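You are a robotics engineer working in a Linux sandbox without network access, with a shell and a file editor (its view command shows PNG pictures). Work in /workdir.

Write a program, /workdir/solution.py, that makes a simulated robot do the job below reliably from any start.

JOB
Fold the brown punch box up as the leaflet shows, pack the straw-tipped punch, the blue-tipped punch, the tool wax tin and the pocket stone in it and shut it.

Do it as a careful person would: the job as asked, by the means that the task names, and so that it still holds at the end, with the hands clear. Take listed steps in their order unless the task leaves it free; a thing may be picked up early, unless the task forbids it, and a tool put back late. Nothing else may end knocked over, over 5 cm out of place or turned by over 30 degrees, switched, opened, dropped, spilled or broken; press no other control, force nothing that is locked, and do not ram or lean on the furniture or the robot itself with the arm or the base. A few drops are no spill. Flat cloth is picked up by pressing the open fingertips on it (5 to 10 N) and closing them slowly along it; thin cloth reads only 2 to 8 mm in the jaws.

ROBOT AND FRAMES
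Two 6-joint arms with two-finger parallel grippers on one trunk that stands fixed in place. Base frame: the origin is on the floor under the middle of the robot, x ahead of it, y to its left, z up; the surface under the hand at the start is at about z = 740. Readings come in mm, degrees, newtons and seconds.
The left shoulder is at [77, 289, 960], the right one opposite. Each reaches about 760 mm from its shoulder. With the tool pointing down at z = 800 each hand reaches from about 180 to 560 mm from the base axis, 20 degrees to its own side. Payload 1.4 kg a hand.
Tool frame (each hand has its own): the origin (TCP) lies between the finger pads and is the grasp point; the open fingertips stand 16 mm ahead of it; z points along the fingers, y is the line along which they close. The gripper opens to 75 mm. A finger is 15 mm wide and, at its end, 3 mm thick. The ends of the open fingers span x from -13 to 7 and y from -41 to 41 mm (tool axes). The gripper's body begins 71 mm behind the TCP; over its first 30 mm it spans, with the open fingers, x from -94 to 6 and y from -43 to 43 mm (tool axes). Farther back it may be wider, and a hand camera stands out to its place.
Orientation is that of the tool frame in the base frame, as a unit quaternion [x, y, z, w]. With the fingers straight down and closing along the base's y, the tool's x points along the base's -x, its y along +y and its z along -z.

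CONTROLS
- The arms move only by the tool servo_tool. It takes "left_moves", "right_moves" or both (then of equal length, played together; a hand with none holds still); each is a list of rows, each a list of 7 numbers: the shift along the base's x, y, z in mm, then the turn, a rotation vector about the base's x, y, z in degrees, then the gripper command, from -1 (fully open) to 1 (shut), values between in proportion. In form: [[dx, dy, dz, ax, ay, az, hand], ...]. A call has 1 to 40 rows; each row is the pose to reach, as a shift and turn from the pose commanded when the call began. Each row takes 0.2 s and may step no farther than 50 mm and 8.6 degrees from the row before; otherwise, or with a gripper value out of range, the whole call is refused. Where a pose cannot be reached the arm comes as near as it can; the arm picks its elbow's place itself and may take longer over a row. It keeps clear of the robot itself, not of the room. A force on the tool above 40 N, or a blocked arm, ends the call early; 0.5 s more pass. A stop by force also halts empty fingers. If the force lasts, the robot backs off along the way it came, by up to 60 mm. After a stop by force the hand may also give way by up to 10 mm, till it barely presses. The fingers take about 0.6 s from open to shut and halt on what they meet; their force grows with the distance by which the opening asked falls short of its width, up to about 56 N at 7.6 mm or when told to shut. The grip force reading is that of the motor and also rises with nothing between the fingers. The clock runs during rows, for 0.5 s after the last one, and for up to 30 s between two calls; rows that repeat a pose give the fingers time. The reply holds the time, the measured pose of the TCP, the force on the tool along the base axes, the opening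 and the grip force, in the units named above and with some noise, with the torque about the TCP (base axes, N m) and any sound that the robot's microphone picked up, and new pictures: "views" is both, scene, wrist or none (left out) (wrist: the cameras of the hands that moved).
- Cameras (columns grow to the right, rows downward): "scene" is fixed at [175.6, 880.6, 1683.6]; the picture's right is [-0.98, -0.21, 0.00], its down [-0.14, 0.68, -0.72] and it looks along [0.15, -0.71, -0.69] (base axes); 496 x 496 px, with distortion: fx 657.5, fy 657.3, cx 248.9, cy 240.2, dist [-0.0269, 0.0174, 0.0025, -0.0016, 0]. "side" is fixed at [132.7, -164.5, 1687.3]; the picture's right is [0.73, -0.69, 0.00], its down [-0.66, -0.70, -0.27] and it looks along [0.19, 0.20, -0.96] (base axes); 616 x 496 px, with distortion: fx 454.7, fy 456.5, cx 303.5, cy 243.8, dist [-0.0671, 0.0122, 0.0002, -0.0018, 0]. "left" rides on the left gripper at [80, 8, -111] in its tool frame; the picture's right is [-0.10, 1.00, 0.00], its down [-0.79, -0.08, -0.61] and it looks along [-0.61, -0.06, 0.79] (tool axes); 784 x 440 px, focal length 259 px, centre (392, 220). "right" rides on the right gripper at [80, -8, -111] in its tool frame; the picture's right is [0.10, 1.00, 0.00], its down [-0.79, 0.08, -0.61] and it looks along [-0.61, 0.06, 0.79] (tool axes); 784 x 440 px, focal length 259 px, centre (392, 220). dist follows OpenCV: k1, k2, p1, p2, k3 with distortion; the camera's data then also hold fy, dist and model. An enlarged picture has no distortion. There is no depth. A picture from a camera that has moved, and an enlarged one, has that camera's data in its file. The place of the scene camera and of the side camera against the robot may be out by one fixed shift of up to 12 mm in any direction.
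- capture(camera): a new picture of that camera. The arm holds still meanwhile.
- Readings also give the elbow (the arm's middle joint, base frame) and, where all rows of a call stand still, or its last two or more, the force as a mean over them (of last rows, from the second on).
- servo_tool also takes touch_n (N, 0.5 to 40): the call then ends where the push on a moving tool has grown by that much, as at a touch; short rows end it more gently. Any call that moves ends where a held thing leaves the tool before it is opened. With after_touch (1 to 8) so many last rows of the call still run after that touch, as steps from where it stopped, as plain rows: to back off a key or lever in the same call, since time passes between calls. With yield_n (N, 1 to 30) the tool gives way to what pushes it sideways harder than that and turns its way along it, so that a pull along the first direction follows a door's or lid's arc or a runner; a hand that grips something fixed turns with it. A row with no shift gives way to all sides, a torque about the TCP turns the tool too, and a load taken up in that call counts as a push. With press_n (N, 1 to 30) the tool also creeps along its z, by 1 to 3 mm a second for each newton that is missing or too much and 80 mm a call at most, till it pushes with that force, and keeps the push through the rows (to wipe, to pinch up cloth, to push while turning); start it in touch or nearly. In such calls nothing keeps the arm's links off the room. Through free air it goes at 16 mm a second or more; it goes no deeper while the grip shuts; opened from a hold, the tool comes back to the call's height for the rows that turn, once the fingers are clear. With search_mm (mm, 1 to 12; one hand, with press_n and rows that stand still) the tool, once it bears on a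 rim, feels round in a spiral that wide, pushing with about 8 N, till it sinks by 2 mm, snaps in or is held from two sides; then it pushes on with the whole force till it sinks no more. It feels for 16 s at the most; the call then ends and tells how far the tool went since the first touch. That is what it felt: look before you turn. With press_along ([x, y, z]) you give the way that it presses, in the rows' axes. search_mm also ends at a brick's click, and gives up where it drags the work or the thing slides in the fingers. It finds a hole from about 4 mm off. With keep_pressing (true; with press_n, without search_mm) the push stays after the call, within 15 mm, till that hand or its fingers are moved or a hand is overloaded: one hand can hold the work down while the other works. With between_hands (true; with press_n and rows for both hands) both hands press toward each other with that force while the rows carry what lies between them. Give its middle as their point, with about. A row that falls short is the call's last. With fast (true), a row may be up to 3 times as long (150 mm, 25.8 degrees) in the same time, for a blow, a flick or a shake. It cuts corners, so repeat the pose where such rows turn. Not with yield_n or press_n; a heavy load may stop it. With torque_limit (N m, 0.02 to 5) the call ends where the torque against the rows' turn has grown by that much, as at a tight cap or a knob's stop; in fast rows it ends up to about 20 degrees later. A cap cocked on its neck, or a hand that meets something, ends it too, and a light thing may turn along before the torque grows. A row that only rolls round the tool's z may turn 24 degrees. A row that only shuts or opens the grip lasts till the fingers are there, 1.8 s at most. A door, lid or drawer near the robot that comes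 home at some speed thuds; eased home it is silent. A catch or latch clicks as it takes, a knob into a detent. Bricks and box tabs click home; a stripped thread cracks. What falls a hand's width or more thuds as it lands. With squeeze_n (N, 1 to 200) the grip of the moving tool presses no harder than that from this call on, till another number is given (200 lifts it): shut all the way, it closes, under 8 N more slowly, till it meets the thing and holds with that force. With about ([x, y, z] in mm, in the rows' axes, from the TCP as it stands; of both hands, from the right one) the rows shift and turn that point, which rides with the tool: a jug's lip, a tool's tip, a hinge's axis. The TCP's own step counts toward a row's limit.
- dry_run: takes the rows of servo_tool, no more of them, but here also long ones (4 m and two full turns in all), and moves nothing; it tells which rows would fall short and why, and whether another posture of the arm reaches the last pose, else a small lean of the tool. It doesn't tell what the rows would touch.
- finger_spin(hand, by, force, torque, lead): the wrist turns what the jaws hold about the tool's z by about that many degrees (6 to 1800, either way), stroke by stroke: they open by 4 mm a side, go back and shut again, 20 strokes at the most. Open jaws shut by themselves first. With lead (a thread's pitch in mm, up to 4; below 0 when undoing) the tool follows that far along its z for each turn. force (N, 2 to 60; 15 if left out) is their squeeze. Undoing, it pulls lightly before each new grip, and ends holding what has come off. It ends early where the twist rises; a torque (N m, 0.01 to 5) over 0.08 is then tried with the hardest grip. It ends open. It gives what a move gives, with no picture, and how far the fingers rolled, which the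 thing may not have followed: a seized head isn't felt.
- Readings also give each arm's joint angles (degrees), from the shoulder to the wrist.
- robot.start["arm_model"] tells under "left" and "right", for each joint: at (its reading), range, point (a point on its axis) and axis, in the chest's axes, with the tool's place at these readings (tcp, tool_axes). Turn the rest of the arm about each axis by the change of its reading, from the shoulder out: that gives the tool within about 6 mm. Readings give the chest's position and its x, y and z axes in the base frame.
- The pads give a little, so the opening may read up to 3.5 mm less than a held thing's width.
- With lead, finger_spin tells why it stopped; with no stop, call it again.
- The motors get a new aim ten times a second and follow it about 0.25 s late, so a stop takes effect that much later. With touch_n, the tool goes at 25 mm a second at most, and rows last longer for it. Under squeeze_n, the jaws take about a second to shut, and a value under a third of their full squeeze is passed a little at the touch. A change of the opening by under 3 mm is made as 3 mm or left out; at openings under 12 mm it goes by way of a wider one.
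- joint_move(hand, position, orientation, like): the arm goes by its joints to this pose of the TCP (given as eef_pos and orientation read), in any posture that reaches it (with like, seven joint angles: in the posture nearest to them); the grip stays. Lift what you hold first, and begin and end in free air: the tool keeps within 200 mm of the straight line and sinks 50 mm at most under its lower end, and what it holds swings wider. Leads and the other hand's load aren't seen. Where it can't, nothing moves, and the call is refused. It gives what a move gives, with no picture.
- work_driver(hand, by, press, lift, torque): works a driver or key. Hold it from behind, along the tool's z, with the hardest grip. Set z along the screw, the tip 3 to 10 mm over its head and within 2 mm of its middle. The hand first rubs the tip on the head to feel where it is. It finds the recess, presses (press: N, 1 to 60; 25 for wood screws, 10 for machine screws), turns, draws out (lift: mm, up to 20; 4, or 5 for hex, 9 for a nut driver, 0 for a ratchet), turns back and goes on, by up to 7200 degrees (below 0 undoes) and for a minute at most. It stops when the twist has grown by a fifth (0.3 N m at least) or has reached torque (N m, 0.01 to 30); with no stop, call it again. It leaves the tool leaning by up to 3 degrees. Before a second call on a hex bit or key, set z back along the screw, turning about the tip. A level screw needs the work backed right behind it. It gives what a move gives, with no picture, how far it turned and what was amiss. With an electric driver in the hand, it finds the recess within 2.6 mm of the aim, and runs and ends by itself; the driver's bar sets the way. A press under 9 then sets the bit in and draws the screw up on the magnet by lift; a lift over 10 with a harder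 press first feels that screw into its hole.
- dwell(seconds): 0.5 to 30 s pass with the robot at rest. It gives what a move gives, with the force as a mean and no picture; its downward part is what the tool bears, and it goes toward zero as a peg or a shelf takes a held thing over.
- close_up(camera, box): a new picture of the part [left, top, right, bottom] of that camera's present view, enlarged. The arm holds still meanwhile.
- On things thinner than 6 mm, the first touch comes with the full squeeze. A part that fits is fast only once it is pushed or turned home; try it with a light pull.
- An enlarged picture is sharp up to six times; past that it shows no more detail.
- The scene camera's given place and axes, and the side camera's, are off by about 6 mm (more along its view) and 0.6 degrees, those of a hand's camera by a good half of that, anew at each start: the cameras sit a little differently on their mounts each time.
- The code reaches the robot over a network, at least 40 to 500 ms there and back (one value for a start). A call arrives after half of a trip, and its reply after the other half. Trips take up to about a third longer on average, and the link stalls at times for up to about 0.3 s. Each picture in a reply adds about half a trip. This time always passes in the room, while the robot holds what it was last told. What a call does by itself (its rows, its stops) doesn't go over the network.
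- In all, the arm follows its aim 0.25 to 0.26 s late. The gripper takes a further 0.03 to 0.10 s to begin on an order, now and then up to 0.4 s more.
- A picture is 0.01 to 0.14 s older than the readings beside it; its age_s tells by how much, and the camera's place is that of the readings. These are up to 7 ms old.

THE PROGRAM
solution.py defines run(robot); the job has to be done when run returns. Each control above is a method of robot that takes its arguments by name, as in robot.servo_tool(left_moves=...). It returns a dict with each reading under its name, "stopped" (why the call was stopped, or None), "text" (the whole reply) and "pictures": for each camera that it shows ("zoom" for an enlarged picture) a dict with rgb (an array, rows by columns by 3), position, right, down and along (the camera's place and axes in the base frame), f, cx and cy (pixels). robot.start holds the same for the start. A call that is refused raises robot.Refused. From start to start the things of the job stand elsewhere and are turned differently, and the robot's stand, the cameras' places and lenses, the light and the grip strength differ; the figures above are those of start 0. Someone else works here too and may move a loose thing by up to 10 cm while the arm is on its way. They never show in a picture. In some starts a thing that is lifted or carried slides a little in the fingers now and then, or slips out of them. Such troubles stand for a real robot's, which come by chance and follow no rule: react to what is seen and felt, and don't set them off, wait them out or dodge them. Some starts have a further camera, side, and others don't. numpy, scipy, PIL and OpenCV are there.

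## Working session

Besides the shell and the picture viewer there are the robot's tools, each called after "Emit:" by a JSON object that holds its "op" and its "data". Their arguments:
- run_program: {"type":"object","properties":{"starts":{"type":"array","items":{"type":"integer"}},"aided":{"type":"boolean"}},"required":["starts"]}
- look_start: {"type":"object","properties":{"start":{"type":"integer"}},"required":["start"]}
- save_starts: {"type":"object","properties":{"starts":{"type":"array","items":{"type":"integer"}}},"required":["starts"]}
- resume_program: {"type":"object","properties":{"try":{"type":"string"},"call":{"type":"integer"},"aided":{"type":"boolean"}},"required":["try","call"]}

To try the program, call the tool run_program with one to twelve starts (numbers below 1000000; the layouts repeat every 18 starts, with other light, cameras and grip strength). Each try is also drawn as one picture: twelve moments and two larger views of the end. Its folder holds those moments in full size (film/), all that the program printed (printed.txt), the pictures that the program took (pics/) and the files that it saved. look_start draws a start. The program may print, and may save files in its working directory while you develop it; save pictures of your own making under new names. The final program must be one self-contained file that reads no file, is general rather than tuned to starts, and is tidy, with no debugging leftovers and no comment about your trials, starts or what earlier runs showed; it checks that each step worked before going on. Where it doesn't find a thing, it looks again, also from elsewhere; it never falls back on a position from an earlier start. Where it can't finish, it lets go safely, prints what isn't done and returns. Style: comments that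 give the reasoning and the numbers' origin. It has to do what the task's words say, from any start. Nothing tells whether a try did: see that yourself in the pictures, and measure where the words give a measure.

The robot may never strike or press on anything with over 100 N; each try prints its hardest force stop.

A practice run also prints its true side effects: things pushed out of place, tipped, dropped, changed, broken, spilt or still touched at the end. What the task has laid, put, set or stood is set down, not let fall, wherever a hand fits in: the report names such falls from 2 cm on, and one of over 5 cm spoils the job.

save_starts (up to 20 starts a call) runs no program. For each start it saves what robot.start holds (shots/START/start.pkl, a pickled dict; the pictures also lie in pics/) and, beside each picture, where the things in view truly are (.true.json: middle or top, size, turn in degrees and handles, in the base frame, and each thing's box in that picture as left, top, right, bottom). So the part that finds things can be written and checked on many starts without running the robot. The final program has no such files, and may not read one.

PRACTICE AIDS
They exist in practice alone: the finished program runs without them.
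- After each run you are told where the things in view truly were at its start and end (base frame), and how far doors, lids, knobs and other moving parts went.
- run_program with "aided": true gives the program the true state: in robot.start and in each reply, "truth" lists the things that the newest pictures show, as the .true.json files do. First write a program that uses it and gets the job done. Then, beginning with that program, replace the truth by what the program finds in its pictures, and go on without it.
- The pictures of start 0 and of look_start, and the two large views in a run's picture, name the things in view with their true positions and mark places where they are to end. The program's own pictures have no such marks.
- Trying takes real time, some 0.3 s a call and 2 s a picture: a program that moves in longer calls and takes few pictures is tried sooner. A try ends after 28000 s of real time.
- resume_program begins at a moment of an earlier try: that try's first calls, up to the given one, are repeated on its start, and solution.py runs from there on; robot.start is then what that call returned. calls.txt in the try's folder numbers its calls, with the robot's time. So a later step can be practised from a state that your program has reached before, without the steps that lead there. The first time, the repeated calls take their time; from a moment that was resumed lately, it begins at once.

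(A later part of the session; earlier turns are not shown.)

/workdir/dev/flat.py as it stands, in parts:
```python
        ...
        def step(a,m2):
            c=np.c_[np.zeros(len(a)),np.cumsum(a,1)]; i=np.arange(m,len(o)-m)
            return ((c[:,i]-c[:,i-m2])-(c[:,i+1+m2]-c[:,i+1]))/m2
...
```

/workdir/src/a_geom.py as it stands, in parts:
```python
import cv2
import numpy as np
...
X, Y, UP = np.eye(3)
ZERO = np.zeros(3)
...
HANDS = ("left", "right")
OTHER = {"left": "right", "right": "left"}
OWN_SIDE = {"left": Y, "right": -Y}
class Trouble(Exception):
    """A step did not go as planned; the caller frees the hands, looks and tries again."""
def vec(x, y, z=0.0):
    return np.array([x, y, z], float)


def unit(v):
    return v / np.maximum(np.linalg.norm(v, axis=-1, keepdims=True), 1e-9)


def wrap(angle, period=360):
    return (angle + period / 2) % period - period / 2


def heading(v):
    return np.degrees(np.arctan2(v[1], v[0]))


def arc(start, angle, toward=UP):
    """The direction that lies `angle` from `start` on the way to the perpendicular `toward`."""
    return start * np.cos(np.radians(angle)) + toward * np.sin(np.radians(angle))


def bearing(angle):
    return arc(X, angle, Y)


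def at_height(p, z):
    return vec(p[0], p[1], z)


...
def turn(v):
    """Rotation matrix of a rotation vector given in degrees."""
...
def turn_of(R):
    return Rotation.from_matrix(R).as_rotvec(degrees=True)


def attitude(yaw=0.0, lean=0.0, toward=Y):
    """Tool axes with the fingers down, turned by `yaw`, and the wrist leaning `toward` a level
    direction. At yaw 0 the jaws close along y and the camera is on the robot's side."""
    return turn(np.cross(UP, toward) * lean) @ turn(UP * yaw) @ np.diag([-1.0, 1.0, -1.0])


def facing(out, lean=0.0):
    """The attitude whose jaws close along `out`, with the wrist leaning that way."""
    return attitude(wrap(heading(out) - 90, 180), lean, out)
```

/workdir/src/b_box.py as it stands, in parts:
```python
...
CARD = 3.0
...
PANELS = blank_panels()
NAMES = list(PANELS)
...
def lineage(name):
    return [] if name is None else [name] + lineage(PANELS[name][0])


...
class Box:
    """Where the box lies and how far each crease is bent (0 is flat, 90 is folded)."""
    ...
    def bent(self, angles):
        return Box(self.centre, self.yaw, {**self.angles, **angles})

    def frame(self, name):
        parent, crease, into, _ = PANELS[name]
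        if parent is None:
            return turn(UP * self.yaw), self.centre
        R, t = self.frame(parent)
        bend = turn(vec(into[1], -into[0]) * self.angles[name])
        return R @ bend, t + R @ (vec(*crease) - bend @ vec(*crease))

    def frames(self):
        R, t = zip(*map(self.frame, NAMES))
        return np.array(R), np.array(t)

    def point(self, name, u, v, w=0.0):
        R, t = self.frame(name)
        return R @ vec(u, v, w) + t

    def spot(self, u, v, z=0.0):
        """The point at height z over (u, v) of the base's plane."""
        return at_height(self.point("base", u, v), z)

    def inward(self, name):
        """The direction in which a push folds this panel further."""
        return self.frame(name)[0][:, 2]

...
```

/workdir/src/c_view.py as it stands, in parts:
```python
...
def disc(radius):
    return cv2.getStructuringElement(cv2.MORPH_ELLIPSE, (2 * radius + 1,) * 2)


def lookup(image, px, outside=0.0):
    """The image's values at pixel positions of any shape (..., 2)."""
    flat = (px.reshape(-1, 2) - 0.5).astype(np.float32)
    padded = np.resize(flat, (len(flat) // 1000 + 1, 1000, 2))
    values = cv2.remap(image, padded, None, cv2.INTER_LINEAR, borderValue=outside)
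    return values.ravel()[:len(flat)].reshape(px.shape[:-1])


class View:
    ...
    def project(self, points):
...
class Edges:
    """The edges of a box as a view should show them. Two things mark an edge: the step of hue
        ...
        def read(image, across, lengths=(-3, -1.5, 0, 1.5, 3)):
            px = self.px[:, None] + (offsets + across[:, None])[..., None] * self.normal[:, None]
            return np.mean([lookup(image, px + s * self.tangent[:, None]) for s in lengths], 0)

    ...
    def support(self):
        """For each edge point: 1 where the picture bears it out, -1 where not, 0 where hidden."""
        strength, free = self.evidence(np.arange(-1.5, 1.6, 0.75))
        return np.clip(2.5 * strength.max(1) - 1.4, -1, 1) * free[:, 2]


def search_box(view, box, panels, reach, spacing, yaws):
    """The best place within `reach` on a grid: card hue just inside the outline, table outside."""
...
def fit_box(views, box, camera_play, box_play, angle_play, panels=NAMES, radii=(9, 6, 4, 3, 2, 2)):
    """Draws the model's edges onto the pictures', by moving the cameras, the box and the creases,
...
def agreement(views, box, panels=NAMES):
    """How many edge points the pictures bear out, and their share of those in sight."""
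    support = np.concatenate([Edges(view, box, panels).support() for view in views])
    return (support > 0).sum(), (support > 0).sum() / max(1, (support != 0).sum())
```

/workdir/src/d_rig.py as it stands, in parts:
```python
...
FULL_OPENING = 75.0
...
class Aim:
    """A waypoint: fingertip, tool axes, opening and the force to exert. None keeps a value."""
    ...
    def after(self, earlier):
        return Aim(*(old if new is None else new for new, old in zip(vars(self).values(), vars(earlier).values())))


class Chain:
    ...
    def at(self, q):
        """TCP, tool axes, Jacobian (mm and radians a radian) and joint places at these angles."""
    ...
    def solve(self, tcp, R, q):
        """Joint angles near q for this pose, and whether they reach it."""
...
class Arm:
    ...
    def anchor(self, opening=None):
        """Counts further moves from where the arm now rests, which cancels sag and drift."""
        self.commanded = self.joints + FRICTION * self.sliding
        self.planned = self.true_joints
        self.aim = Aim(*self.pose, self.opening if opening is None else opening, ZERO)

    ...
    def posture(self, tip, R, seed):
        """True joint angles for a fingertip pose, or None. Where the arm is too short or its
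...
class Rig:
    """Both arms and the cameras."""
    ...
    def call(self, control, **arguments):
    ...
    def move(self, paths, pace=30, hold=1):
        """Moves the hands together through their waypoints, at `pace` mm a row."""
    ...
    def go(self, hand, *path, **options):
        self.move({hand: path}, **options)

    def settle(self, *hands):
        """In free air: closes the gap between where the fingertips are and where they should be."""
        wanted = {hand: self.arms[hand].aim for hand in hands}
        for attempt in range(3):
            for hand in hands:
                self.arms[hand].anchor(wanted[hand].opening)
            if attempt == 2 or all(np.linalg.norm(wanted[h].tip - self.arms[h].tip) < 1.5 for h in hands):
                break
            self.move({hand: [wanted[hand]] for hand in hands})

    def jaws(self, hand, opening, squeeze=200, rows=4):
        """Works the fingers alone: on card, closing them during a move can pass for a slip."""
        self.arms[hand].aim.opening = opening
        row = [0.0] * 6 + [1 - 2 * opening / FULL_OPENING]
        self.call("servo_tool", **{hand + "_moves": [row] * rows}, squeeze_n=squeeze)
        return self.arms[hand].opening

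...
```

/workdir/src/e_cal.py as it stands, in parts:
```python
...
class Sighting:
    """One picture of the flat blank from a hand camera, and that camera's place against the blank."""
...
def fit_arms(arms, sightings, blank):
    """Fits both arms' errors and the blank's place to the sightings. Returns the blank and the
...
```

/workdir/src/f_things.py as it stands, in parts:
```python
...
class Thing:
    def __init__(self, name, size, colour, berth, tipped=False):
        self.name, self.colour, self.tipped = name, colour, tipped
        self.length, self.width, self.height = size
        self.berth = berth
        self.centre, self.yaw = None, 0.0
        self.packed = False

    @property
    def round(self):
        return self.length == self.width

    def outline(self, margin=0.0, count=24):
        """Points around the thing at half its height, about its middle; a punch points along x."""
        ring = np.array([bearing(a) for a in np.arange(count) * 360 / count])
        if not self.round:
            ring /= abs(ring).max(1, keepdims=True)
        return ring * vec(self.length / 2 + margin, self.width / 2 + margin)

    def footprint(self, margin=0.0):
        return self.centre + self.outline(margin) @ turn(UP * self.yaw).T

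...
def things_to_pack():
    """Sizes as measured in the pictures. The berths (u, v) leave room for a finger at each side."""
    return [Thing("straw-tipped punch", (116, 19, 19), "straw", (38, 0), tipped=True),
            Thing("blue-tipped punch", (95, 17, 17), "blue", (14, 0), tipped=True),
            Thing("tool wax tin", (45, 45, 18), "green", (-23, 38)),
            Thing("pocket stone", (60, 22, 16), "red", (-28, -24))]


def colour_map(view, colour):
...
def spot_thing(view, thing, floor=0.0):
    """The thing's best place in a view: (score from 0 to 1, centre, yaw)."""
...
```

```bash
cd /workdir; python3 - <<'E'
s=open('src/d_rig.py').read()
s=s.replace('''    def settle(self, *hands):''','''    def travel(self, goals, height):
        """Takes the hands to their goals by way of `height`, and settles them there."""
        paths = {}
        for hand, goal in goals.items():
            arm = self.arms[hand]
            here, goal = arm.aim, goal.after(arm.aim)
            up, above = (at_height(aim.tip, max(aim.tip[2], height)) for aim in (here, goal))
            if np.linalg.norm((goal.tip - here.tip)[:2]) < 20 and np.linalg.norm(turn_of(goal.axes @ here.axes.T)) < 20:
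                up = above = (here.tip + goal.tip) / 2
            middle, roll = (up + above) / 2, turn_of(goal.axes @ here.axes.T)
            # The short way round can lead through the wrist's stop; the way by its middle cannot.
            halfway = turn(roll / 2) @ here.axes if np.linalg.norm(roll) < 110 else attitude(arm.azimuth(middle))
            paths[hand] = [Aim(up, force=ZERO), Aim(middle, halfway), Aim(above, goal.axes, goal.opening), goal]
        self.move(paths, pace=35)
        self.settle(*goals)

    def settle(self, *hands):''')
open('src/d_rig.py','w').write(s)

s=open('src/c_view.py').read()
s+='''def scan_crease(views, box, name, low, high):
    """The box with this crease at the angle between `low` and `high` that the pictures bear out best."""
    panels = [other for other in NAMES if name in lineage(other)]
    trials = [box.bent({name: angle}) for angle in np.arange(low, high + 1, 2.5)]
    return max(trials, key=lambda trial: sum(np.maximum(Edges(view, trial, panels).support(), -0.3).sum() for view in views))


def locate_box(views, box, scans, reach=0):
    """Measures the box, starting from its last known state. `scans` gives the range of each crease
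    that has just been worked. With `reach` it is first searched for that far around."""
    steady = [name for name in NAMES if not set(lineage(name)) & set(scans)]
    give = {name: 3 for name in NAMES[1:] if box.angles[name]}
    if reach:
        guesses = [search_box(view, box, steady, reach, 6, np.arange(-45, 46, 5)) for view in views]
        guesses = [fit_box(views, guess, (0, 0), (10, 4), {}, steady, (9, 6, 4))[0] for guess in guesses]
        box = max(guesses, key=lambda guess: agreement(views, guess, steady)[0])
    box = fit_box(views, box, (0.7, 0.15), (8, 3), give, steady, (9, 6, 4, 3))[0]
    for name, (low, high) in scans.items():
        box = scan_crease(views, box, name, low, high)
    return fit_box(views, box, (0.7, 0.15), (3, 1), {**give, **dict.fromkeys(scans, 3)}, radii=(4, 3, 2, 2))[0]


'''
open('src/c_view.py','w').write(s)

s=open('src/b_box.py').read()
s=s.replace('''    def inward(self, name):''','''    def outlines(self):
        return [np.array([vec(*corner) for corner in PANELS[name][3]]) @ R.T + t for name, R, t in zip(NAMES, *self.frames())]

    def placed(self, x, y, yaw):
        return Box(vec(x, y), yaw, self.angles)

    def inward(self, name):''')
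s=s.replace('''    @property
    def rear(self):''','''    @property
    def place(self):
        return np.r_[self.centre[:2], self.yaw]

    @property
    def rear(self):''')
open('src/b_box.py','w').write(s)
E
cat > src/g_bench.py <<'E'
from f_things import *
# ----------------------------------------------------------------------------------------------
# The bench: looking, and the holds that every fold needs.
# ----------------------------------------------------------------------------------------------
# Places of the box (x, y, yaw). Each is where the hands can lean as that step needs without
# meeting the robot's chest (x under 170) or the leaflet (x over 600).
FOR_SIDES = (330, 0, 0)
FOR_FRONT = (385, -50, 90)
FOR_BACK = (385, -110, 90)
FOR_WING = {"left": (455, -105, 100), "right": (420, -60, 114)}
FOR_FLAP = (400, -125, 105)
FOR_PACKING = (380, -50, 30)

# Calibration poses of the left hand (x, y, z, yaw, lean), mirrored for the right. They spread
# over the work area and work every joint. The right hand goes through them in another order.
CALIBRATION_POSES = [(330, 130, 110, 0, 0), (420, 20, 90, 0, 35), (340, 220, 70, 0, 50), (400, 30, 110, -70, 15),
                     (360, 230, 110, 55, 10), (330, -10, 120, -30, 10), (450, 230, 80, -20, 10),
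                     (380, 130, 70, 0, 52), (300, 140, 70, -50, 25), (450, -30, 80, -40, 30), (400, 250, 130, 0, 30)]
RIGHT_ORDER = [0, 2, 1, 4, 3, 6, 5, 7, 8, 10, 9]
# From where each hand looks when the usual view does not do: shifts in x, outward and up.
OUTLOOKS = [(0, 0, 0), (70, 60, 30), (-50, 100, 60), (110, -40, 30)]


class Unfinished(Exception):
    """A step has failed for good."""


class Bench:
    def __init__(self, robot):
        self.rig = Rig(robot)
        self.arms = self.rig.arms
        self.things = things_to_pack()
        self.box = Box(vec(400, 0))
        self.unsure = {}
        self.held = set()
        self.bare_table = None

    @property
    def clearance(self):
        return max(70, max(outline[:, 2].max() for outline in self.box.outlines()) + 35)

    def over(self, hand, tip, axes, opening=0):
        self.rig.travel({hand: Aim(tip, axes, opening)}, self.clearance)

    def watch_aim(self, hand, outlook=OUTLOOKS[0]):
        """Beside and above the box. The hand camera sees from 90 mm behind the tips to 130 ahead."""
        x, outward, up = outlook
        middle = self.box.spot(25, 0)
        tip = vec(np.clip(middle[0] + x, 330, 470), np.clip(middle[1], -70, 70), max(120, self.clearance) + up)
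        return Aim(tip + OWN_SIDE[hand] * (150 + outward), attitude(), FULL_OPENING)

    def stand_by(self, hand):
        self.rig.travel({hand: self.watch_aim(hand, (0, 90, 0))}, self.clearance)

    def outlooks(self):
        """Pairs of hand pictures, each from a new place."""
        for outlook in OUTLOOKS:
            self.rig.travel({hand: self.watch_aim(hand, outlook) for hand in HANDS}, self.clearance)
            yield [self.rig.view(hand) for hand in HANDS]

    def measure(self, views, reach=0):
        """Updates the box from these pictures; false if they do not show it near where it was."""
        box = locate_box(views, self.box, self.unsure, reach)
        count, share = agreement(views, box)
        if count < 35 * len(views) or share < 0.5:
            return False
        self.box, self.unsure = box, {}
        return True

    def look(self):
        for views in self.outlooks():
            if self.measure(views) or self.measure(views, 130):
                return
        raise Unfinished("the box cannot be made out")

    def glance(self, hand):
        """The last look before a touch: someone may have moved the box while the hand was on its way."""
        before = self.box
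        if not self.measure([self.rig.view(hand)]) or abs(wrap(self.box.place - before.place)).max() > 6:
            self.box = before
            raise Trouble("the box is not where it was")

    def expect(self, name, angle, low, high):
        """Notes that a crease is about to be worked: where it should come to rest, and where it might."""
        self.box = self.box.bent({name: angle})
        self.unsure[name] = (low, high)

    def persist(self, what, act, done, tries=4):
        """Does a step until a look shows it done."""
        for attempt in range(tries):
            if done():
                return
            try:
                act(attempt)
            except Trouble as trouble:
                print(f"{what}: {trouble}; trying again")
                self.free_hands()
            self.look()
        if not done():
            raise Unfinished(what)

    def free_hands(self):
        """Takes off all force, lets go and draws each hand back the way its fingers point."""
        for hand in sorted(HANDS, key=lambda h: -self.arms[h].tip[2]):
            arm = self.arms[hand]
            for _ in range(2):
                try:
                    self.rig.go(hand, Aim(*arm.pose, force=ZERO), pace=15)
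                    if hand in self.held:
                        self.rig.jaws(hand, min(FULL_OPENING, arm.opening + 20))
                        self.held.remove(hand)
                    tip, R = arm.pose
                    if tip[2] < self.clearance:
                        self.rig.go(hand, Aim(tip - 50 * R[:, 2] + 10 * UP), pace=15)
                    break
                except Trouble:
                    continue

    # ------------------------------------------------------------------------------------------
    # Calibration
    def find_blank(self):
        """The flat blank, anywhere on the table, in whichever camera shows it best."""
        pictures = self.rig.robot.start["pictures"]
        views, outlooks = [self.rig.view(name, picture) for name, picture in pictures.items()], self.outlooks()
        while views:
            found = []
            for view in views:
                box = search_box(view, Box(vec(400, 0)), NAMES, 200, 10, np.arange(0, 360, 6))
                box = search_box(view, box, NAMES, 12, 4, np.arange(-6, 7, 2))
                box = fit_box([view], box, (5, 2), (20, 8), {})[0]
                count, share = agreement([view], box)
                found.append((share * (count > 60), box))
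            share, box = max(found, key=lambda pair: pair[0])
            if share > 0.7:
                return box
            views = next(outlooks, None)
        raise Unfinished("the flat box cannot be found")

    def calibrate(self):
        for attempt in range(3):
            self.box = self.find_blank()
            shift, sightings = (at_height(self.box.centre, 0) - vec(380, 0)) / 2, []
            for numbers in zip(range(len(RIGHT_ORDER)), RIGHT_ORDER):
                goals = {}
                for hand, number in zip(HANDS, numbers):
                    (x, y, z, yaw, lean), side = CALIBRATION_POSES[number], OWN_SIDE[hand]
                    tip = np.maximum(vec(x, y * side[1], z) + shift, vec(310, -np.inf))
                    goals[hand] = [Aim(tip, attitude(yaw * side[1], lean, side), FULL_OPENING)]
                try:
                    self.rig.move(goals, hold=2)
                except Trouble:
                    continue
                for hand in HANDS:
                    sightings.append(Sighting(self.arms[hand], self.rig.view(hand)))
                    known = sum(s.good and s.arm.hand == hand for s in sightings)
                    sightings[-1].measure(self.box, 72 if known < 2 else 18)
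                self.box = fit_arms(self.arms, sightings, self.box)[0]
            for sighting in sightings:
                sighting.measure(self.box, 0)
            self.box, agreeing = fit_arms(self.arms, sightings, self.box)
            for arm in self.arms.values():
                arm.anchor()
            # A blank that was moved meanwhile leaves many pictures in disagreement.
            if all(sum(s.arm.hand == hand for s in agreeing) >= 8 - attempt for hand in HANDS):
                return [s.view for s in agreeing]
        raise Unfinished("the hands cannot be calibrated on the flat box")

    # ------------------------------------------------------------------------------------------
    # Holds
    def pin(self, hand, u, v, toward, lean, force):
        """Holds the card down with the shut fingertips."""
        self.over(hand, self.box.spot(u, v, 62), facing(toward, lean))
        self.glance(hand)
        self.rig.go(hand, Aim(self.box.spot(u, v, 12)), Aim(self.box.spot(u, v, 2.5)), Aim(force=-force * UP), pace=12)

    def unpin(self, hand):
        """A loaded wrist gives; leaning on as the load comes off keeps the tips from dragging."""
        tip, R = self.arms[hand].pose
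        leaned = turn(unit(np.cross(R[:, 2], UP)) * 7) @ R
        self.rig.go(hand, Aim(tip, leaned, force=-6 * UP), Aim(tip + 3 * UP, force=ZERO), Aim(tip - 85 * R[:, 2]), pace=15)

    def pinch(self, hand, place, axes, opening=36, squeeze=40):
        """Takes an upright wall between the fingers. `place` gives the point from the latest box."""
        self.over(hand, place() - 55 * axes[:, 2], axes, opening)
        self.glance(hand)
        self.rig.go(hand, Aim(place()), pace=12)
        self.held.add(hand)
        if not 0.3 < self.rig.jaws(hand, 0, squeeze) < 14:
            raise Trouble("the fingers did not close on the card")

    def let_go(self, hand, opening=28):
        arm = self.arms[hand]
        self.rig.go(hand, Aim(force=ZERO))
        self.rig.jaws(hand, opening)
        self.held.discard(hand)
        self.rig.go(hand, Aim(arm.aim.tip - 65 * arm.aim.axes[:, 2]), pace=20)

    def slide(self, hand, *places):
        """Slides the box that the hand holds over the table through these places."""
        arm, start = self.arms[hand], self.box
        path, last = [Aim(force=ZERO)], start.place
        for place in places:
            change = np.r_[place[:2] - last[:2], wrap(place[2] - last[2])]
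            for x, y, yaw in np.linspace(last, last + change, int(abs(change[2]) / 12) + 2)[1:]:
                R = turn(UP * (yaw - start.yaw))
                path.append(Aim(vec(x, y, CARD / 2) + R @ (arm.aim.tip - start.centre), R @ arm.aim.axes))
            last = last + change
        self.box = start.placed(*last)
        self.rig.go(hand, *path, pace=14, hold=2)

    def is_at(self, place, slack=12):
        return (abs(wrap(self.box.place - place)) < (slack, slack, slack / 3)).all()


E
cat > src/h_carry.py <<'E'
from g_bench import *
# ----------------------------------------------------------------------------------------------
# Carrying the things, and dragging the flat blank.
# ----------------------------------------------------------------------------------------------
# Corners of the hand camera, the gripper's rail and its motor, in the tool frame.
HAND_CORNERS = np.array([(x, y, z) for x, width, z in ((100, 25, -105), (100, 25, -135), (6, 43, -71), (-99, 43, -56),
                                                       (-75, 30, -170), (-15, 30, -170)) for y in (-width, width)])
CHEST_FRONT = 182          # the robot's chest overhangs the table up to x = 170
GRIP_HEIGHT = 3            # fingertips over the surface when they hold a thing
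TABLE_GRID = np.dstack([*np.mgrid[150:720:5, -520:460:5], np.zeros((114, 196))])
# Where the hands come down flat beside the box (x from, to; y from, to): at both sides, and at
# the front and the lid.
HAND_LANES = [(225, 445, -290, 290), (280, 500, -380, 320)]


def cells(points):
    return np.round((points[..., :2] - TABLE_GRID[0, 0, :2]) / 5).astype(np.int32)


def covered(outlines, margin):
    """The cells of the table grid within `margin` of these outlines."""
    mask = np.zeros(TABLE_GRID.shape[:2], np.uint8)
    for outline in outlines:
        cv2.fillPoly(mask, [cells(outline)[:, ::-1].copy()], 1)
    return cv2.dilate(mask, disc(round(margin / 5))) > 0


def touches(mask, points):
    row, column = np.moveaxis(np.clip(cells(points), 0, np.array(mask.shape) - 1), -1, 0)
    return mask[row, column].any(-1)


class Carrier(Bench):
    def find(self, thing):
        for views in self.outlooks():
            fixed = [self.rig.view(name) for name in self.rig.table_colours if name not in HANDS] if thing.lost else []
            score, centre, yaw = max((spot_thing(view, thing) for view in views + fixed), key=lambda found: found[0])
            thing.lost = score < 0.55
            if not thing.lost:
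                thing.centre, thing.yaw = centre, yaw
                return
        raise Unfinished(f"the {thing.name} cannot be found")

    def survey(self, views):
        """Places the things, and notes where several pictures show bare table."""
        for thing in self.things:
            score, thing.centre, thing.yaw = max((spot_thing(view, thing) for view in views), key=lambda found: found[0])
            if score < 0.7:
                self.find(thing)
        wood = [lookup(colour_map(view, "wood"), view.project(TABLE_GRID), np.nan) for view in views]
        self.bare_table = np.nansum(wood, 0) > np.maximum(1.5, 0.3 * np.isfinite(wood).sum(0))

    def drag_route(self):
        """Places of the blank on its way to FOR_SIDES, at most 45 degrees apart. A lid that points
        at the robot is swung round by the left, where it has to go later anyway."""
        start = np.r_[self.box.centre[:2], wrap(self.box.yaw - 75) + 75]
        stops = [start] + [stop for stop in ((400, -50, 110), (355, -50, 50)) if stop[2] < start[2] - 10] + [FOR_SIDES]
        legs = [np.linspace(a, b, int(abs(b[2] - a[2]) / 45.1) + 2)[1:] for a, b in zip(stops, stops[1:])]
        return np.vstack([start, *legs])

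    def in_use(self):
        """The cells that the box or a low hand will pass over."""
        route = np.vstack([self.drag_route(), TRAY_ROUTE])
        outlines = [outline for a, b in zip(route, route[1:]) for place in np.linspace(a, b, 6)
                    for outline in Box().placed(*place).outlines()]
        outlines += [Box().placed(*place).outlines()[0] for place in (FOR_BACK, *FOR_WING.values(), FOR_FLAP, FOR_PACKING)]
        lanes = [np.array([(x0, y0), (x0, y1), (x1, y1), (x1, y0)]) for x0, x1, y0, y1 in HAND_LANES]
        return covered(outlines, 15) | covered(lanes, 0)

    def parking_places(self, thing, hand):
        """Free places (centre, yaw) out of the way, the nearest to the hand's comfort first."""
        others = covered([other.footprint() for other in self.things if other is not thing], 25)
        edge = cv2.dilate((~(self.bare_table | covered([t.footprint() for t in self.things], 20))).astype(np.uint8), disc(2))
        taken, places = self.in_use() | others | (edge > 0), []
        for yaw in (0,) if thing.round else (0, 90):
            centres = TABLE_GRID[(TABLE_GRID[..., 0] > 290) & ~taken]
            centres = centres[~touches(taken, centres[:, None] + thing.outline() @ turn(UP * yaw).T)]
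            if len(centres):
                cost = np.linalg.norm(centres - (500 * X + 250 * OWN_SIDE[hand]), axis=1)
                places.append((cost.min(), centres[cost.argmin()], yaw))
        return [place[1:] for place in sorted(places, key=lambda place: place[0])]

    def strain(self, hand, tip, axes):
        """By how many degrees the arm has to lean the hand off `axes` to get there; infinite where
        it cannot, or where the hand would meet the chest."""
        arm = self.arms[hand]
        roll = wrap(heading(axes[:, 1]) - 90 - arm.azimuth(tip))
        if abs(roll) > 108:
            return np.inf
        q = arm.posture(tip, axes, arm.real.solve(tip + 80 * UP, attitude(arm.azimuth(tip) + roll / 2), arm.told.zero)[0])
        if q is None:
            return np.inf
        tcp, R = arm.real.at(q)[:2]
        corners = tcp + HAND_CORNERS @ R.T
        if corners[:, 0].min() < CHEST_FRONT or corners[:, 2].min() < 22:
            return np.inf
        return np.linalg.norm(turn_of(R @ axes.T))

    def choose_grasp(self, thing, hand, places):
        """The hand's axes at the thing and at the place to put it, and that place. The hand may
        pitch about its closing line; leaning any other way sets one finger down before the other."""
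        others = covered([other.footprint() for other in self.things if other is not thing and not other.packed], 0)
        best, tip = (np.inf,), at_height(thing.centre, GRIP_HEIGHT)
        for yaw in range(0, 360, 30) if thing.round else (thing.yaw, thing.yaw + 180):
            fingers = tip + np.array([(x, y * (thing.width / 2 + 14), 0) for x in (-8, 15) for y in (-1, 1)]) @ turn(UP * yaw).T
            for pitch in (0, -12, 12, -24, 24, -35):
                axes = attitude(yaw, pitch, bearing(yaw))
                cost = 0.3 * abs(pitch) + 30 * touches(others, fingers)
                cost += 2 * self.strain(hand, tip, axes) if cost < best[0] else np.inf
                for rank, (centre, lie) in enumerate(places):
                    for end_yaw in (lie, lie + 180):
                        end = turn(UP * (end_yaw - yaw)) @ axes
                        if cost < best[0]:
                            total = cost + 3 * rank + 0.03 * abs(wrap(end_yaw - yaw)) + self.strain(hand, centre + GRIP_HEIGHT * UP, end)
                            best = min(best, (total, axes, end, centre), key=lambda option: option[0])
        if best[0] == np.inf:
            raise Trouble(f"the {hand} hand has no way to take the {thing.name}")
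        return best[1:]

    def pick(self, thing, hand, places):
        """Lifts the thing, and returns the hand's axes for putting it down, and where."""
        for _ in range(4):
            axes, end, place = self.choose_grasp(thing, hand, places)
            self.over(hand, at_height(thing.centre, 70), axes, FULL_OPENING)
            score, centre, yaw = spot_thing(self.rig.view(hand), thing)
            if score < 0.55:
                raise Trouble(f"the {thing.name} is not where it was")
            shift, swing = np.linalg.norm(centre - thing.centre), wrap(yaw - thing.yaw, 180)
            thing.centre, thing.yaw = centre, yaw
            if shift < 15 and abs(swing) < 10:
                break
        self.rig.go(hand, Aim(at_height(centre, 35), turn(UP * swing) @ axes, thing.width + 24), pace=20)
        self.rig.settle(hand)
        self.rig.go(hand, Aim(at_height(centre, GRIP_HEIGHT)), pace=12)
        self.held.add(hand)
        if abs(self.rig.jaws(hand, 0, 30, rows=6) - thing.width + 1.5) > 5:
            raise Trouble(f"the fingers did not close on the {thing.name}")
        return end, place

    def carry(self, thing, hand, places, route=lambda place: []):
        """Things are carried as low as what they cross allows, so one that slips hardly falls."""
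        arm = self.arms[hand]
        axes, place = self.pick(thing, hand, places)
        lift, way = at_height(thing.centre, 30), route(place)
        height = way[-1].tip[2] if way else 30
        self.rig.go(hand, Aim(lift), pace=15)
        turning = way[-2].tip if way else at_height(place, height)
        start = way[-3].tip if len(way) > 2 else lift
        halfway = attitude(arm.azimuth((start + turning) / 2))
        wide = np.linalg.norm(turn_of(axes @ arm.aim.axes.T)) > 110
        self.rig.go(hand, *way[:-2], *[Aim((start + turning) / 2, halfway)] * int(wide), Aim(turning, axes), *way[-1:],
                    Aim(at_height(place, height)), pace=25)
        self.rig.settle(hand)
        self.rig.go(hand, Aim(place + 12 * UP), pace=15)
        self.rig.go(hand, Aim(place + (GRIP_HEIGHT - 1) * UP), pace=6, hold=2)
        self.let_go(hand, thing.width + 9)

    def clear_bench(self):
        """Sets aside whatever lies where the box or a hand has to go."""
        def in_the_way():
            used = self.in_use()
            return [thing for thing in self.things if touches(used, thing.footprint())]

        for _ in range(4 * len(self.things)):
            if not in_the_way():
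                return
            # The farthest first, since it may lie where a nearer one is to go.
            thing = max(in_the_way(), key=lambda t: t.centre[0])
            hand = "left" if thing.centre[1] > 0 else "right"
            try:
                self.stand_by(OTHER[hand])
                self.carry(thing, hand, self.parking_places(thing, hand))
                score, centre, yaw = spot_thing(self.rig.view(hand), thing)
                if score < 0.55:
                    raise Trouble(f"the {thing.name} is not where it was put")
                thing.centre, thing.yaw = centre, yaw
            except Trouble as trouble:
                print(f"clearing the bench: {trouble}; trying again")
                self.free_hands()
                self.find(thing)
        raise Unfinished("clearing the bench")

    def drag(self, attempt):
        """Two fingertips press on the flat blank and slide it: they grip it better than the table does."""
        x, y, yaw = self.drag_route()[1]
        swing = wrap(yaw - self.box.yaw)
        # The tips stand across the robot's front halfway through the turn, as near to it as the card allows.
        along = np.clip((400 - self.box.centre[0]) * self.box.rear[0], -25, 35)
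        spots = {hand: along * X + 85 * turn(-UP * (self.box.yaw + swing / 2)) @ OWN_SIDE[hand] for hand in HANDS}
        self.rig.travel({hand: Aim(self.box.spot(*spots[hand][:2], 45), facing(OWN_SIDE[hand], 25), 0) for hand in HANDS},
                        self.clearance)
        self.glance("right")
        self.rig.move({hand: [Aim(self.box.spot(*spots[hand][:2], z)) for z in (12, 2)] + [Aim(force=-6 * UP)]
                       for hand in HANDS}, pace=10)
        start = np.r_[self.box.centre[:2], yaw - swing]
        self.box = self.box.placed(x, y, yaw)
        self.rig.move({hand: [Aim(Box().placed(*place).spot(*spots[hand][:2], 2)) for place in np.linspace(start, (x, y, yaw), 5)[1:]]
                       for hand in HANDS}, pace=10, hold=2)
        self.rig.move({hand: [Aim(arm.tip, force=-4 * UP), Aim(force=ZERO), Aim(arm.tip + 30 * UP)]
                       for hand, arm in self.arms.items()}, pace=10)


E
python3 - <<'E'
s=open('/workdir/src/g_bench.py').read()
s=s.replace("FOR_BACK =","TRAY_ROUTE = [FOR_SIDES, (330, -40, 20), (355, -50, 50), FOR_FRONT]\nFOR_BACK =",1)
open('/workdir/src/g_bench.py','w').write(s)
s=open('/workdir/src/f_things.py').read()
s=s.replace("self.packed = False","self.packed = self.lost = False")
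open('/workdir/src/f_things.py','w').write(s)
E
cat > src/i_fold.py <<'E'
from h_carry import *
# ----------------------------------------------------------------------------------------------
# Folding. A crease is elastic for 15 degrees, and past that keeps about 0.6 of its bend, so a
# panel that is to stand square by itself is bent to about 160 degrees.
# ----------------------------------------------------------------------------------------------
class Folder(Carrier):
    def angle(self, name):
        return self.box.angles[name]

    def pry(self, hand, name):
        """A flat panel leaves no gap for a finger. One fingertip pushes 12 N against its cut edge
        and lifts it by friction past the elastic range, which leaves it some 6 mm off the table."""
        arm, holder, length, push, lift = self.arms[hand], self.arms[OTHER[hand]], 44.5, 12, 5.5
        crease, out = self.box.crease(name)
        self.over(hand, at_height(crease + out * (length + 12), 30), facing(out))
        self.glance(hand)
        crease, hold = at_height(self.box.crease(name)[0], 0), holder.aim.force
        self.rig.move({hand: [Aim(crease + out * (length + 10) + UP), Aim(crease + out * (length + 10), force=-2 * UP),
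                              Aim(crease + out * (length + 3)), Aim(force=-2 * UP - push * out)],
                       holder.hand: [Aim(), Aim(), Aim(), Aim(force=hold + 0.6 * push * out)]}, pace=8)
        start = arm.tip

        def aim(angle, force):
            return Aim(crease + 3 * out + length * arc(out, angle), force=force * arc(out, angle + 90) - push * arc(out, angle))

        self.expect(name, 9, 0, 30)
        self.rig.go(hand, aim(0, 0), aim(4, 0.5 * lift), aim(10, 0.9 * lift), pace=2)
        last = None
        for _ in range(14):
            reach, height = length - (start - arm.tip) @ out, arm.tip[2] - start[2] - 1
            angle = heading((reach, height))
            if angle > 26 or np.hypot(reach, height) < length - 15:
                break
            # The lift is trimmed so that the edge rises 3 degrees a step.
            lift += 0 if last is None else np.clip(0.22 * (3 - angle + last), -0.5, 0.6)
            last = angle
            self.rig.go(hand, aim(angle + 4, lift), pace=1.5)
        self.rig.call("dwell", seconds=2)
        self.rig.move({hand: [Aim(at_height(crease + out * (length + 20), arm.tip[2] + 3), force=ZERO)],
                       holder.hand: [Aim(force=hold)]}, pace=12)

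    def scoop(self, hand, name, radius, lift):
        """With the fingertip under a panel's edge, raises the panel to 38 degrees."""
        crease, out = self.box.crease(name)
        self.rig.go(hand, *[Aim(at_height(crease, 0) + radius * arc(out, angle),
                                force=share * lift * arc(out, angle + 90) - inward * arc(out, angle))
                            for angle, inward, share in ((12, 2.5, 0.7), (25, 2, 1), (38, 1, 1))], pace=max(4, radius / 10))

    def raise_side(self, side, attempt):
        """The box's left side is on the robot's left here, so the hand of that name works it."""
        name, hand, holder = side + " side", side, OTHER[side]
        arm, radius, top = self.arms[hand], 35, 159 + 3 * attempt
        self.pin(holder, 0, -12 * OWN_SIDE[side][1], OWN_SIDE[holder], 35, 18)
        if self.angle(name) < 5:
            self.pry(hand, name)
        crease, out = self.box.crease(name)

        def aim(angle, gap, force):
            lean = np.interp(angle, [40, 90, 150], [52, 35, 15])
            return Aim(crease + radius * arc(out, angle) + gap * arc(out, angle - 90), facing(out, lean),
                       force=force * arc(out, angle + 90))

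        foot, first = at_height(crease, 2.5), max(55, self.angle(name))
        self.rig.travel({hand: Aim(foot + 66 * out + 22 * UP, facing(out, 52), 0)}, 30 if self.unsure else self.clearance)
        if self.angle(name) < 35:
            self.rig.go(hand, Aim(foot + 56 * out), Aim(foot + 36.5 * out, force=-1.5 * out), pace=6)
            self.scoop(hand, name, 36.5, 5)
            self.expect(name, 42, 0, 60)
            self.glance(hand)
            if self.angle(name) < 20:
                raise Trouble("the finger did not get under the side")
        self.expect(name, 94, 10, 115)
        force = 4.5
        for angle in [*np.arange(first, top, 15), *[top] * 6]:
            gap = np.interp(angle, [100, 150], [4, 1.5])
            self.rig.go(hand, aim(angle, gap, force), pace=6)
            reached = wrap(heading(((arm.tip - crease) @ out, (arm.tip - crease)[2])) - 90) + 90 + np.degrees(gap / radius)
            if reached > top - 1.5:
                break
            force = np.clip(force + 0.3 * radius * np.radians(angle - reached), 2.7, 16)
        self.rig.call("dwell", seconds=3)
        self.rig.go(hand, *[aim(angle, 4, 0) for angle in np.arange(top - 5, 55, -12)], pace=10)
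        self.rig.go(hand, Aim(at_height(crease + 50 * out, 90)))
        self.unpin(holder)

    def turn_tray(self, attempt):
        """The right hand takes the box by its right side and turns the lid to the left."""
        self.stand_by("left")
        out = self.box.crease("right side")[1]
        axes = attitude(self.box.yaw, 90 - self.angle("right side"), out)
        self.pinch("right", lambda: self.box.point("right side", 0, -100), axes, squeeze=25)
        self.slide("right", *[place for place in TRAY_ROUTE[1:-1] if place[2] > self.box.yaw + 5], FOR_FRONT)
        self.let_go("right")

    def along_panel(self, hand, place, direction, middle=0):
        """The hand's yaw that lays the fingers' flat on an upright panel that points that way.
        Of the two that do, it is the one nearest the wrist's middle after turning by `middle`."""
        azimuth = self.arms[hand].azimuth(place)
        return azimuth + wrap(direction + middle - azimuth, 180) - middle, azimuth

    def push_ear(self, hand, name, top, force):
        """A fingertip on the ear's outside leads it round the corner."""
        out = self.box.crease(PANELS[name][0])[1]
        along = self.box.rear * PANELS[name][2][0]
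        sense = np.sign(np.cross(along, -out)[2])
        # The hand starts leaning off the box; on the far side less outward, to stay within reach.
        toward = unit(along + out * (0.62 if out[0] > 0 else 1))

        def aim(angle, gap, push=0, up=0):
            corner = self.box.spot(PANELS[name][1][0], np.sign(PANELS[name][1][1]) * 76.5)
            yaw, azimuth = self.along_panel(hand, corner, heading(along), sense * 90)
            normal = arc(along, angle + 90, -out)
            tip = corner + 37 * arc(along, angle, -out) - gap * normal + (np.interp(angle, [30, 70], [14, 27]) + up) * UP
            yaw = np.clip(yaw + sense * angle, azimuth - 98, azimuth + 98)
            return Aim(tip, attitude(yaw, np.interp(angle, [60, 110], [22, 3]), toward), 0, push * normal)

        first = self.angle(name) - 10
        self.rig.travel({hand: aim(first, 16, up=50)}, self.clearance)
        self.glance(hand)
        self.rig.go(hand, aim(first, 16), pace=15)
        self.expect(name, 0.58 * top, 0, 115)
        self.rig.go(hand, *[aim(angle, 4, force) for angle in np.linspace(first, top, 16)], pace=8)
        self.rig.call("dwell", seconds=2)
        self.rig.go(hand, *[aim(angle, 8) for angle in np.linspace(top, 70, 6)], aim(70, 8, up=60), pace=10)

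    def fold_ears(self, end, attempt):
        """One hand folds the two ears of an end while the other holds the far end down."""
        hand, u, top, force = ("left", -80, 160, 2.0) if end == "back" else ("right", 80, 145, 1.6)
        self.pin(OTHER[hand], u, 0, OWN_SIDE[OTHER[hand]], 25, 14)
        for name in self.open_ears(end):
            self.push_ear(hand, name, top + 5 * attempt, force + 0.4 * attempt)
        self.unpin(OTHER[hand])

    def open_ears(self, end):
        """The front wall pushes its ears home as it rises; the back ones must leave room for the wings."""
        return [name for name in (f"right {end} ear", f"left {end} ear") if self.angle(name) < (86 if end == "back" else 72)]

    def open_sides(self):
        return [name for name in ("left side", "right side") if self.angle(name) < 87]

    def square_sides(self, attempt):
        """Folding the ears eases the sides outward, which lifts the ears into the wall top's way."""
        self.pin("left", 10, 0, Y, 36, 16)
        for name in self.open_sides():
            crease, out = self.box.crease(name)
            along, place = -self.box.rear, crease - 20 * self.box.rear
            azimuth = self.arms["right"].azimuth(crease)
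            axes = attitude(np.clip(heading(-along), azimuth - 98, azimuth + 98), 15, unit(along + out * (0.62 if out[0] > 0 else 1)))
            self.over("right", at_height(place + 32 * out, 30), axes)
            self.expect(name, 90, 70, 105)
            self.rig.go("right", Aim(at_height(place + 6 * out, 30)), Aim(force=-(3.3 + attempt) * out), pace=6, hold=3)
            self.rig.go("right", Aim(at_height(place + 25 * out, 30), force=ZERO), Aim(at_height(place + 25 * out, 80)), pace=15)
        self.unpin("left")

    def get_under_front(self):
        """The left hand tips the box up by its near side, so the right finger can slip under."""
        rear, lean = self.box.rear, 52
        self.over("right", self.box.spot(-185, 0, 25), facing(-rear, lean))
        out = self.box.crease("left side")[1]
        axes = attitude(wrap(self.box.yaw, 360) - 180, 90 - self.angle("left side"), out)
        self.pinch("left", lambda: self.box.point("left side", -10, 100), axes, squeeze=40)
        grip, pivot, tilt = self.arms["left"].aim, self.box.spot(264, 0), turn(np.cross(UP, rear) * 4)
        self.rig.go("left", Aim(pivot + tilt @ (grip.tip - pivot), tilt @ grip.axes), pace=8, hold=2)
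        self.rig.go("right", Aim(self.box.spot(-172, 0, 5)), Aim(self.box.spot(-146, 0, 5)), pace=8)
        self.rig.go("left", Aim(grip.tip + 3 * UP, grip.axes), pace=8)
        self.let_go("left")

    def roll_front(self, attempt):
        """Leaflet steps 4 and 5. One finger raises the front wall by the inner wall's outside and
        leads that over the top; the other finger comes down behind, and the jaws close the two."""
        hand, rig = "right", self.rig
        self.get_under_front()
        self.expect("front wall", 5, 0, 12)
        self.pin("left", 8, 0, Y, 35, 16)
        out = -self.box.rear
        self.scoop(hand, "front wall", 82, 2.6)
        self.expect("front wall", 90, 0, 95)
        self.expect("wall top", 85, 0, 100)
        self.expect("inner wall", 94, 0, 105)

        def lead(wall, top, inner, lean, opening, force, gap=3, inward=0):
            box = self.box.bent({"front wall": wall, "wall top": top, "inner wall": inner})
            tip = box.point("inner wall", -145, 0, -gap) + arc(out, -lean) * (opening / 2 + 1.5 * (opening > 0))
            return Aim(tip, facing(out, lean), opening, force * box.inward("inner wall") - inward * out)

        rig.go(hand, lead(45, 6, 6, 48, 0, 2.6), lead(55, 6, 6, 42, 21, 2.6), lead(65, 6, 6, 38, 42, 2.6),
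               lead(90, 6, 6, 35, 42, 3), pace=6)
        rig.go(hand, lead(90, 25, 12, 32, 42, 4), lead(90, 50, 12, 28, 42, 4, inward=1),
               lead(90, 78, 12, 22, 42, 4, gap=2, inward=2), pace=6, hold=3)
        for height, lean, opening, force in ((32, 12, 39, 7), (28, 4, 36, 9), (24, 0, 36, 9)):
            tip = self.box.spot(-65.5, 0, height) - arc(out, -lean) * opening / 2
            rig.go(hand, Aim(tip, facing(out, lean), opening, -force * UP - 3 * out), pace=4, hold=3)
        self.unpin("left")
        rig.go(hand, Aim(self.arms[hand].tip, force=-UP))
        self.held.add(hand)
        rig.jaws(hand, 0, rows=6)
        # Pressed down while the jaws ease and close again, the tabs find their slots.
        rig.go(hand, Aim(force=-14 * UP), hold=3)
        for opening in (10, 13, 9, 13, 17, 30):
            rig.jaws(hand, opening, rows=3)
        self.let_go(hand, 30)
        self.press_home(0)

    def press_home(self, attempt):
        """A firm push on the wall top clicks the tabs into the base."""
        for v in (0, 40, -40):
            if self.rig.clicks >= 2:
                break
            self.over("right", self.box.spot(-58, v, 72), facing(-self.box.rear))
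            self.rig.go("right", Aim(self.box.spot(-58, v, 50)), Aim(force=-(20 + 3 * attempt) * UP), pace=8, hold=3)
            self.rig.go("right", Aim(force=ZERO), Aim(self.box.spot(-58, v, 72)), pace=15)

    def hold_front(self):
        self.pinch("right", lambda: self.box.spot(-60.6, 0, 20), attitude(self.box.yaw - 90), 34)

    def raise_back(self, attempt):
        """The right hand tips the box so that the left finger can slip under the lid. The finger
        then walks in toward the back wall as both rise."""
        rig = self.rig
        self.hold_front()
        self.slide("right", FOR_BACK)
        rig.go("right", Aim(force=-12 * UP))
        rear, grip = self.box.rear, self.arms["right"].aim
        self.over("left", self.box.spot(290, 0, 35), facing(rear, 55))
        self.glance("left")

        def aim(wall, lid, u, force, gap=3.5, lean=55):
            box, name = self.box.bent({"back wall": wall, "lid": lid}), "lid" if u > 109 else "back wall"
            return Aim(box.point(name, u, 0, -gap), facing(rear, lean), 0, force * box.inward(name))

        self.expect("back wall", 42, 0, 70)
        self.expect("lid", 7, 0, 30)
        pivot, tilt = self.box.spot(-65, 0), turn(np.cross(rear, UP) * 11)
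        rig.go("right", Aim(force=ZERO), Aim(pivot + tilt @ (grip.tip - pivot) + 12 * UP, tilt @ grip.axes), pace=10, hold=3)
        rig.go("left", Aim(self.box.spot(279, 0, 8)), Aim(self.box.spot(242, 0, 8)), aim(10, 2, 243, 0), pace=10)
        rig.go("right", Aim(grip.tip, grip.axes), Aim(force=-12 * UP), pace=10)
        rig.go("left", aim(25, 6, 240, 0.8), aim(40, 12, 235, 1), aim(55, 22, 220, 1.3), aim(70, 22, 180, 2),
               aim(80, 20, 140, 3), aim(88, 16, 112, 5), aim(90, 16, 100, 7.5), pace=11, hold=4)
        rig.go("left", aim(90, 16, 100, 0, 20, 60), aim(90, 0, 105, 0, 130, 62), pace=12)
        rig.go("left", Aim(self.arms["left"].aim.tip + 30 * rear + 150 * UP, facing(rear, 30)))
        self.let_go("right")

    def fold_wing(self, side, attempt):
        """The left hand takes the wing from the lid's end and rolls it over its crease."""
        name, sign, top = side + " wing", OWN_SIDE[side][1], 168 + 3 * attempt
        self.hold_front()
        self.slide("right", FOR_WING[side])
        self.rig.go("right", Aim(force=-12 * UP))

        def aim(angle, back=0):
            # The fingers slant 18 degrees off the crease, which keeps the gripper clear of the lid.
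            box = self.box.bent({name: angle})
            R = box.frame(name)[0]
            along, outward = R[:, 0], R[:, 1] * sign
            x, z = arc(-outward, 18, along), -arc(along, 18, outward)
            return Aim(box.point(name, 192, sign * 99) - back * z, np.c_[x, np.cross(z, x), z])

        first = self.angle(name)
        self.pinch("left", lambda: aim(first).tip, aim(first).axes, 40, 200)
        self.expect(name, 86, 0, 110)
        self.rig.go("left", *map(aim, np.linspace(first, top, 19)), pace=8, hold=4)
        self.rig.go("left", *map(aim, np.linspace(top, 92, 7)), pace=8, hold=2)
        self.let_go("left", 22)
        self.let_go("right")

    def fold_flap(self, attempt):
        """The right hand takes the flap from above and turns it over toward the box."""
        self.move_box(FOR_FLAP)
        rear, slope = self.box.rear, self.angle("back wall") + self.angle("lid")

        def aim(angle):
            return Aim(self.box.crease("flap")[0] + 13 * arc(rear, angle), facing(rear, 90 - angle))

        self.pinch("right", lambda: self.box.point("flap", 241, 0) + 6 * rear, facing(rear, -3), 50, 30)
        self.expect("back wall", 35, 20, 60)
        self.expect("flap", 56, 0, 90)
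        top = slope + 108 + 8 * attempt
        self.rig.go("right", *map(aim, np.linspace(93, top, 9)), pace=8, hold=4)
        self.rig.go("right", *map(aim, np.linspace(top, slope + 60, 5)), pace=8)
        self.let_go("right", 30)

    def move_box(self, place):
        def shift(attempt):
            self.stand_by("left")
            self.hold_front()
            self.slide("right", place)
            self.let_go("right")

        self.persist("moving the box", shift, lambda: self.is_at(place))

    def fold(self):
        self.persist("placing the flat box", self.drag, lambda: self.is_at(FOR_SIDES, 9), tries=10)
        for side in ("right", "left"):
            self.persist(f"raising the {side} side", partial(self.raise_side, side), lambda: self.angle(side + " side") > 85, 6)
        self.persist("turning the box", self.turn_tray, lambda: self.is_at(FOR_FRONT, 15))
        for end in ("back", "front"):
            self.persist(f"folding the {end} ears", partial(self.fold_ears, end), lambda: not self.open_ears(end))
        self.persist("squaring the sides", self.square_sides, lambda: not self.open_sides())
        self.persist("locking the front wall", self.roll_front, lambda: self.rig.clicks >= 2)
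        self.persist("raising the back wall", self.raise_back, lambda: self.angle("back wall") > 30)
        for side in HANDS:
            self.persist(f"folding the {side} wing", partial(self.fold_wing, side), lambda: self.angle(side + " wing") > 78)
        self.persist("folding the flap", self.fold_flap, lambda: self.angle("flap") > 45)


E
sed -i 's/^import cv2$/from functools import partial\n\nimport cv2/' src/a_geom.py; cat runs/052_start13/printed.txt | cut -c1-170 | tail -32
```

```text
  T 412 put box [387. -49.] yaw 90 tilt 0 lbe=91 rbe=96 bw=35 l=7 lf=56 llw=85 rlw=86
419 blue-tipped punch l [538.4 281.7  58.4] lag [-1.4 -0.7  1.6] F [-4.1 -0.3 -2.2] o 16.6
  T 424 put box [387. -49.] yaw 90 tilt 0 lbe=91 rbe=96 bw=35 l=7 lf=56 llw=85 rlw=86
432 tool wax tin r [ 505.7 -328.5   70.3] lag [ -0.7  -2.5 -10.3] F [ 0.8  0.3 -1.4] o 43.8
  T 439 put box [386. -54.] yaw 91 tilt 0 lbe=91 rbe=94 bw=35 l=7 lf=56 llw=85 rlw=86
  !! 440 servo_tool ['right hand out of reach, approached as far as the arm can: row 10 (row 10: joint 4 at its end (1 is at the shoulder); short by 10.0 mm and 0.0 degre
440 stop l [399.1 260.4 174.1] lag [0. 0. 0.] F [ 0.1 -0.6  0.9] o 24.6 | r [ 439.2 -155.   207.5] lag [0. 0. 0.] F [-3.6 -0.7 -0.9] o 49.9
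[ 7.2 24.4 86.2 67.1 90.   4.6] [18.1 41.6 51.2 87.7 88.6 19.9] [0.02, 0.02, 0.05] [0.02, 0.0, -0.07]
  T 441  box [386. -54.] yaw 91 tilt 0 lbe=91 rbe=94 bw=35 l=7 lf=56 llw=85 rlw=86
Traceback (most recent call last):
  File "solution.py", line 11, in run
    pack(b); b.look(); b.mark('packed')
    ~~~~^^^
  File "/workdir/dev/st4.py", line 70, in pack
    put(b,'right','tool wax tin',-23,38); put(b,'right','pocket stone',-28,-24)
                                          ~~~^^^^^^^^^^^^^^^^^^^^^^^^^^^^^^^^^^
  File "/workdir/dev/st4.py", line 62, in put
    b.over(h,flat(c,45),att(yaw),w+24,z=190); e=b.settle(h)
    ~~~~~~^^^^^^^^^^^^^^^^^^^^^^^^^^^^^^^^^^
  File "/workdir/dev/lib2.py", line 122, in over
    s.go(h,(None,None,None,Z),(np.r_[a[:2],max(a[2],z)],),(np.r_[p[:2],max(p[2],z)],R,g),(p,))
    ~~~~^^^^^^^^^^^^^^^^^^^^^^^^^^^^^^^^^^^^^^^^^^^^^^^^^^^^^^^^^^^^^^^^^^^^^^^^^^^^^^^^^^^^^^
  File "/workdir/dev/lib2.py", line 112, in go
    def go(s,h,*w,**k): return s.path(**{h:list(w)},**k)
                               ~~~~~~^^^^^^^^^^^^^^^^^^^
  File "/workdir/dev/lib2.py", line 110, in path
    raise RuntimeError('STOP '+str(r['stopped']))
RuntimeError: STOP None
```

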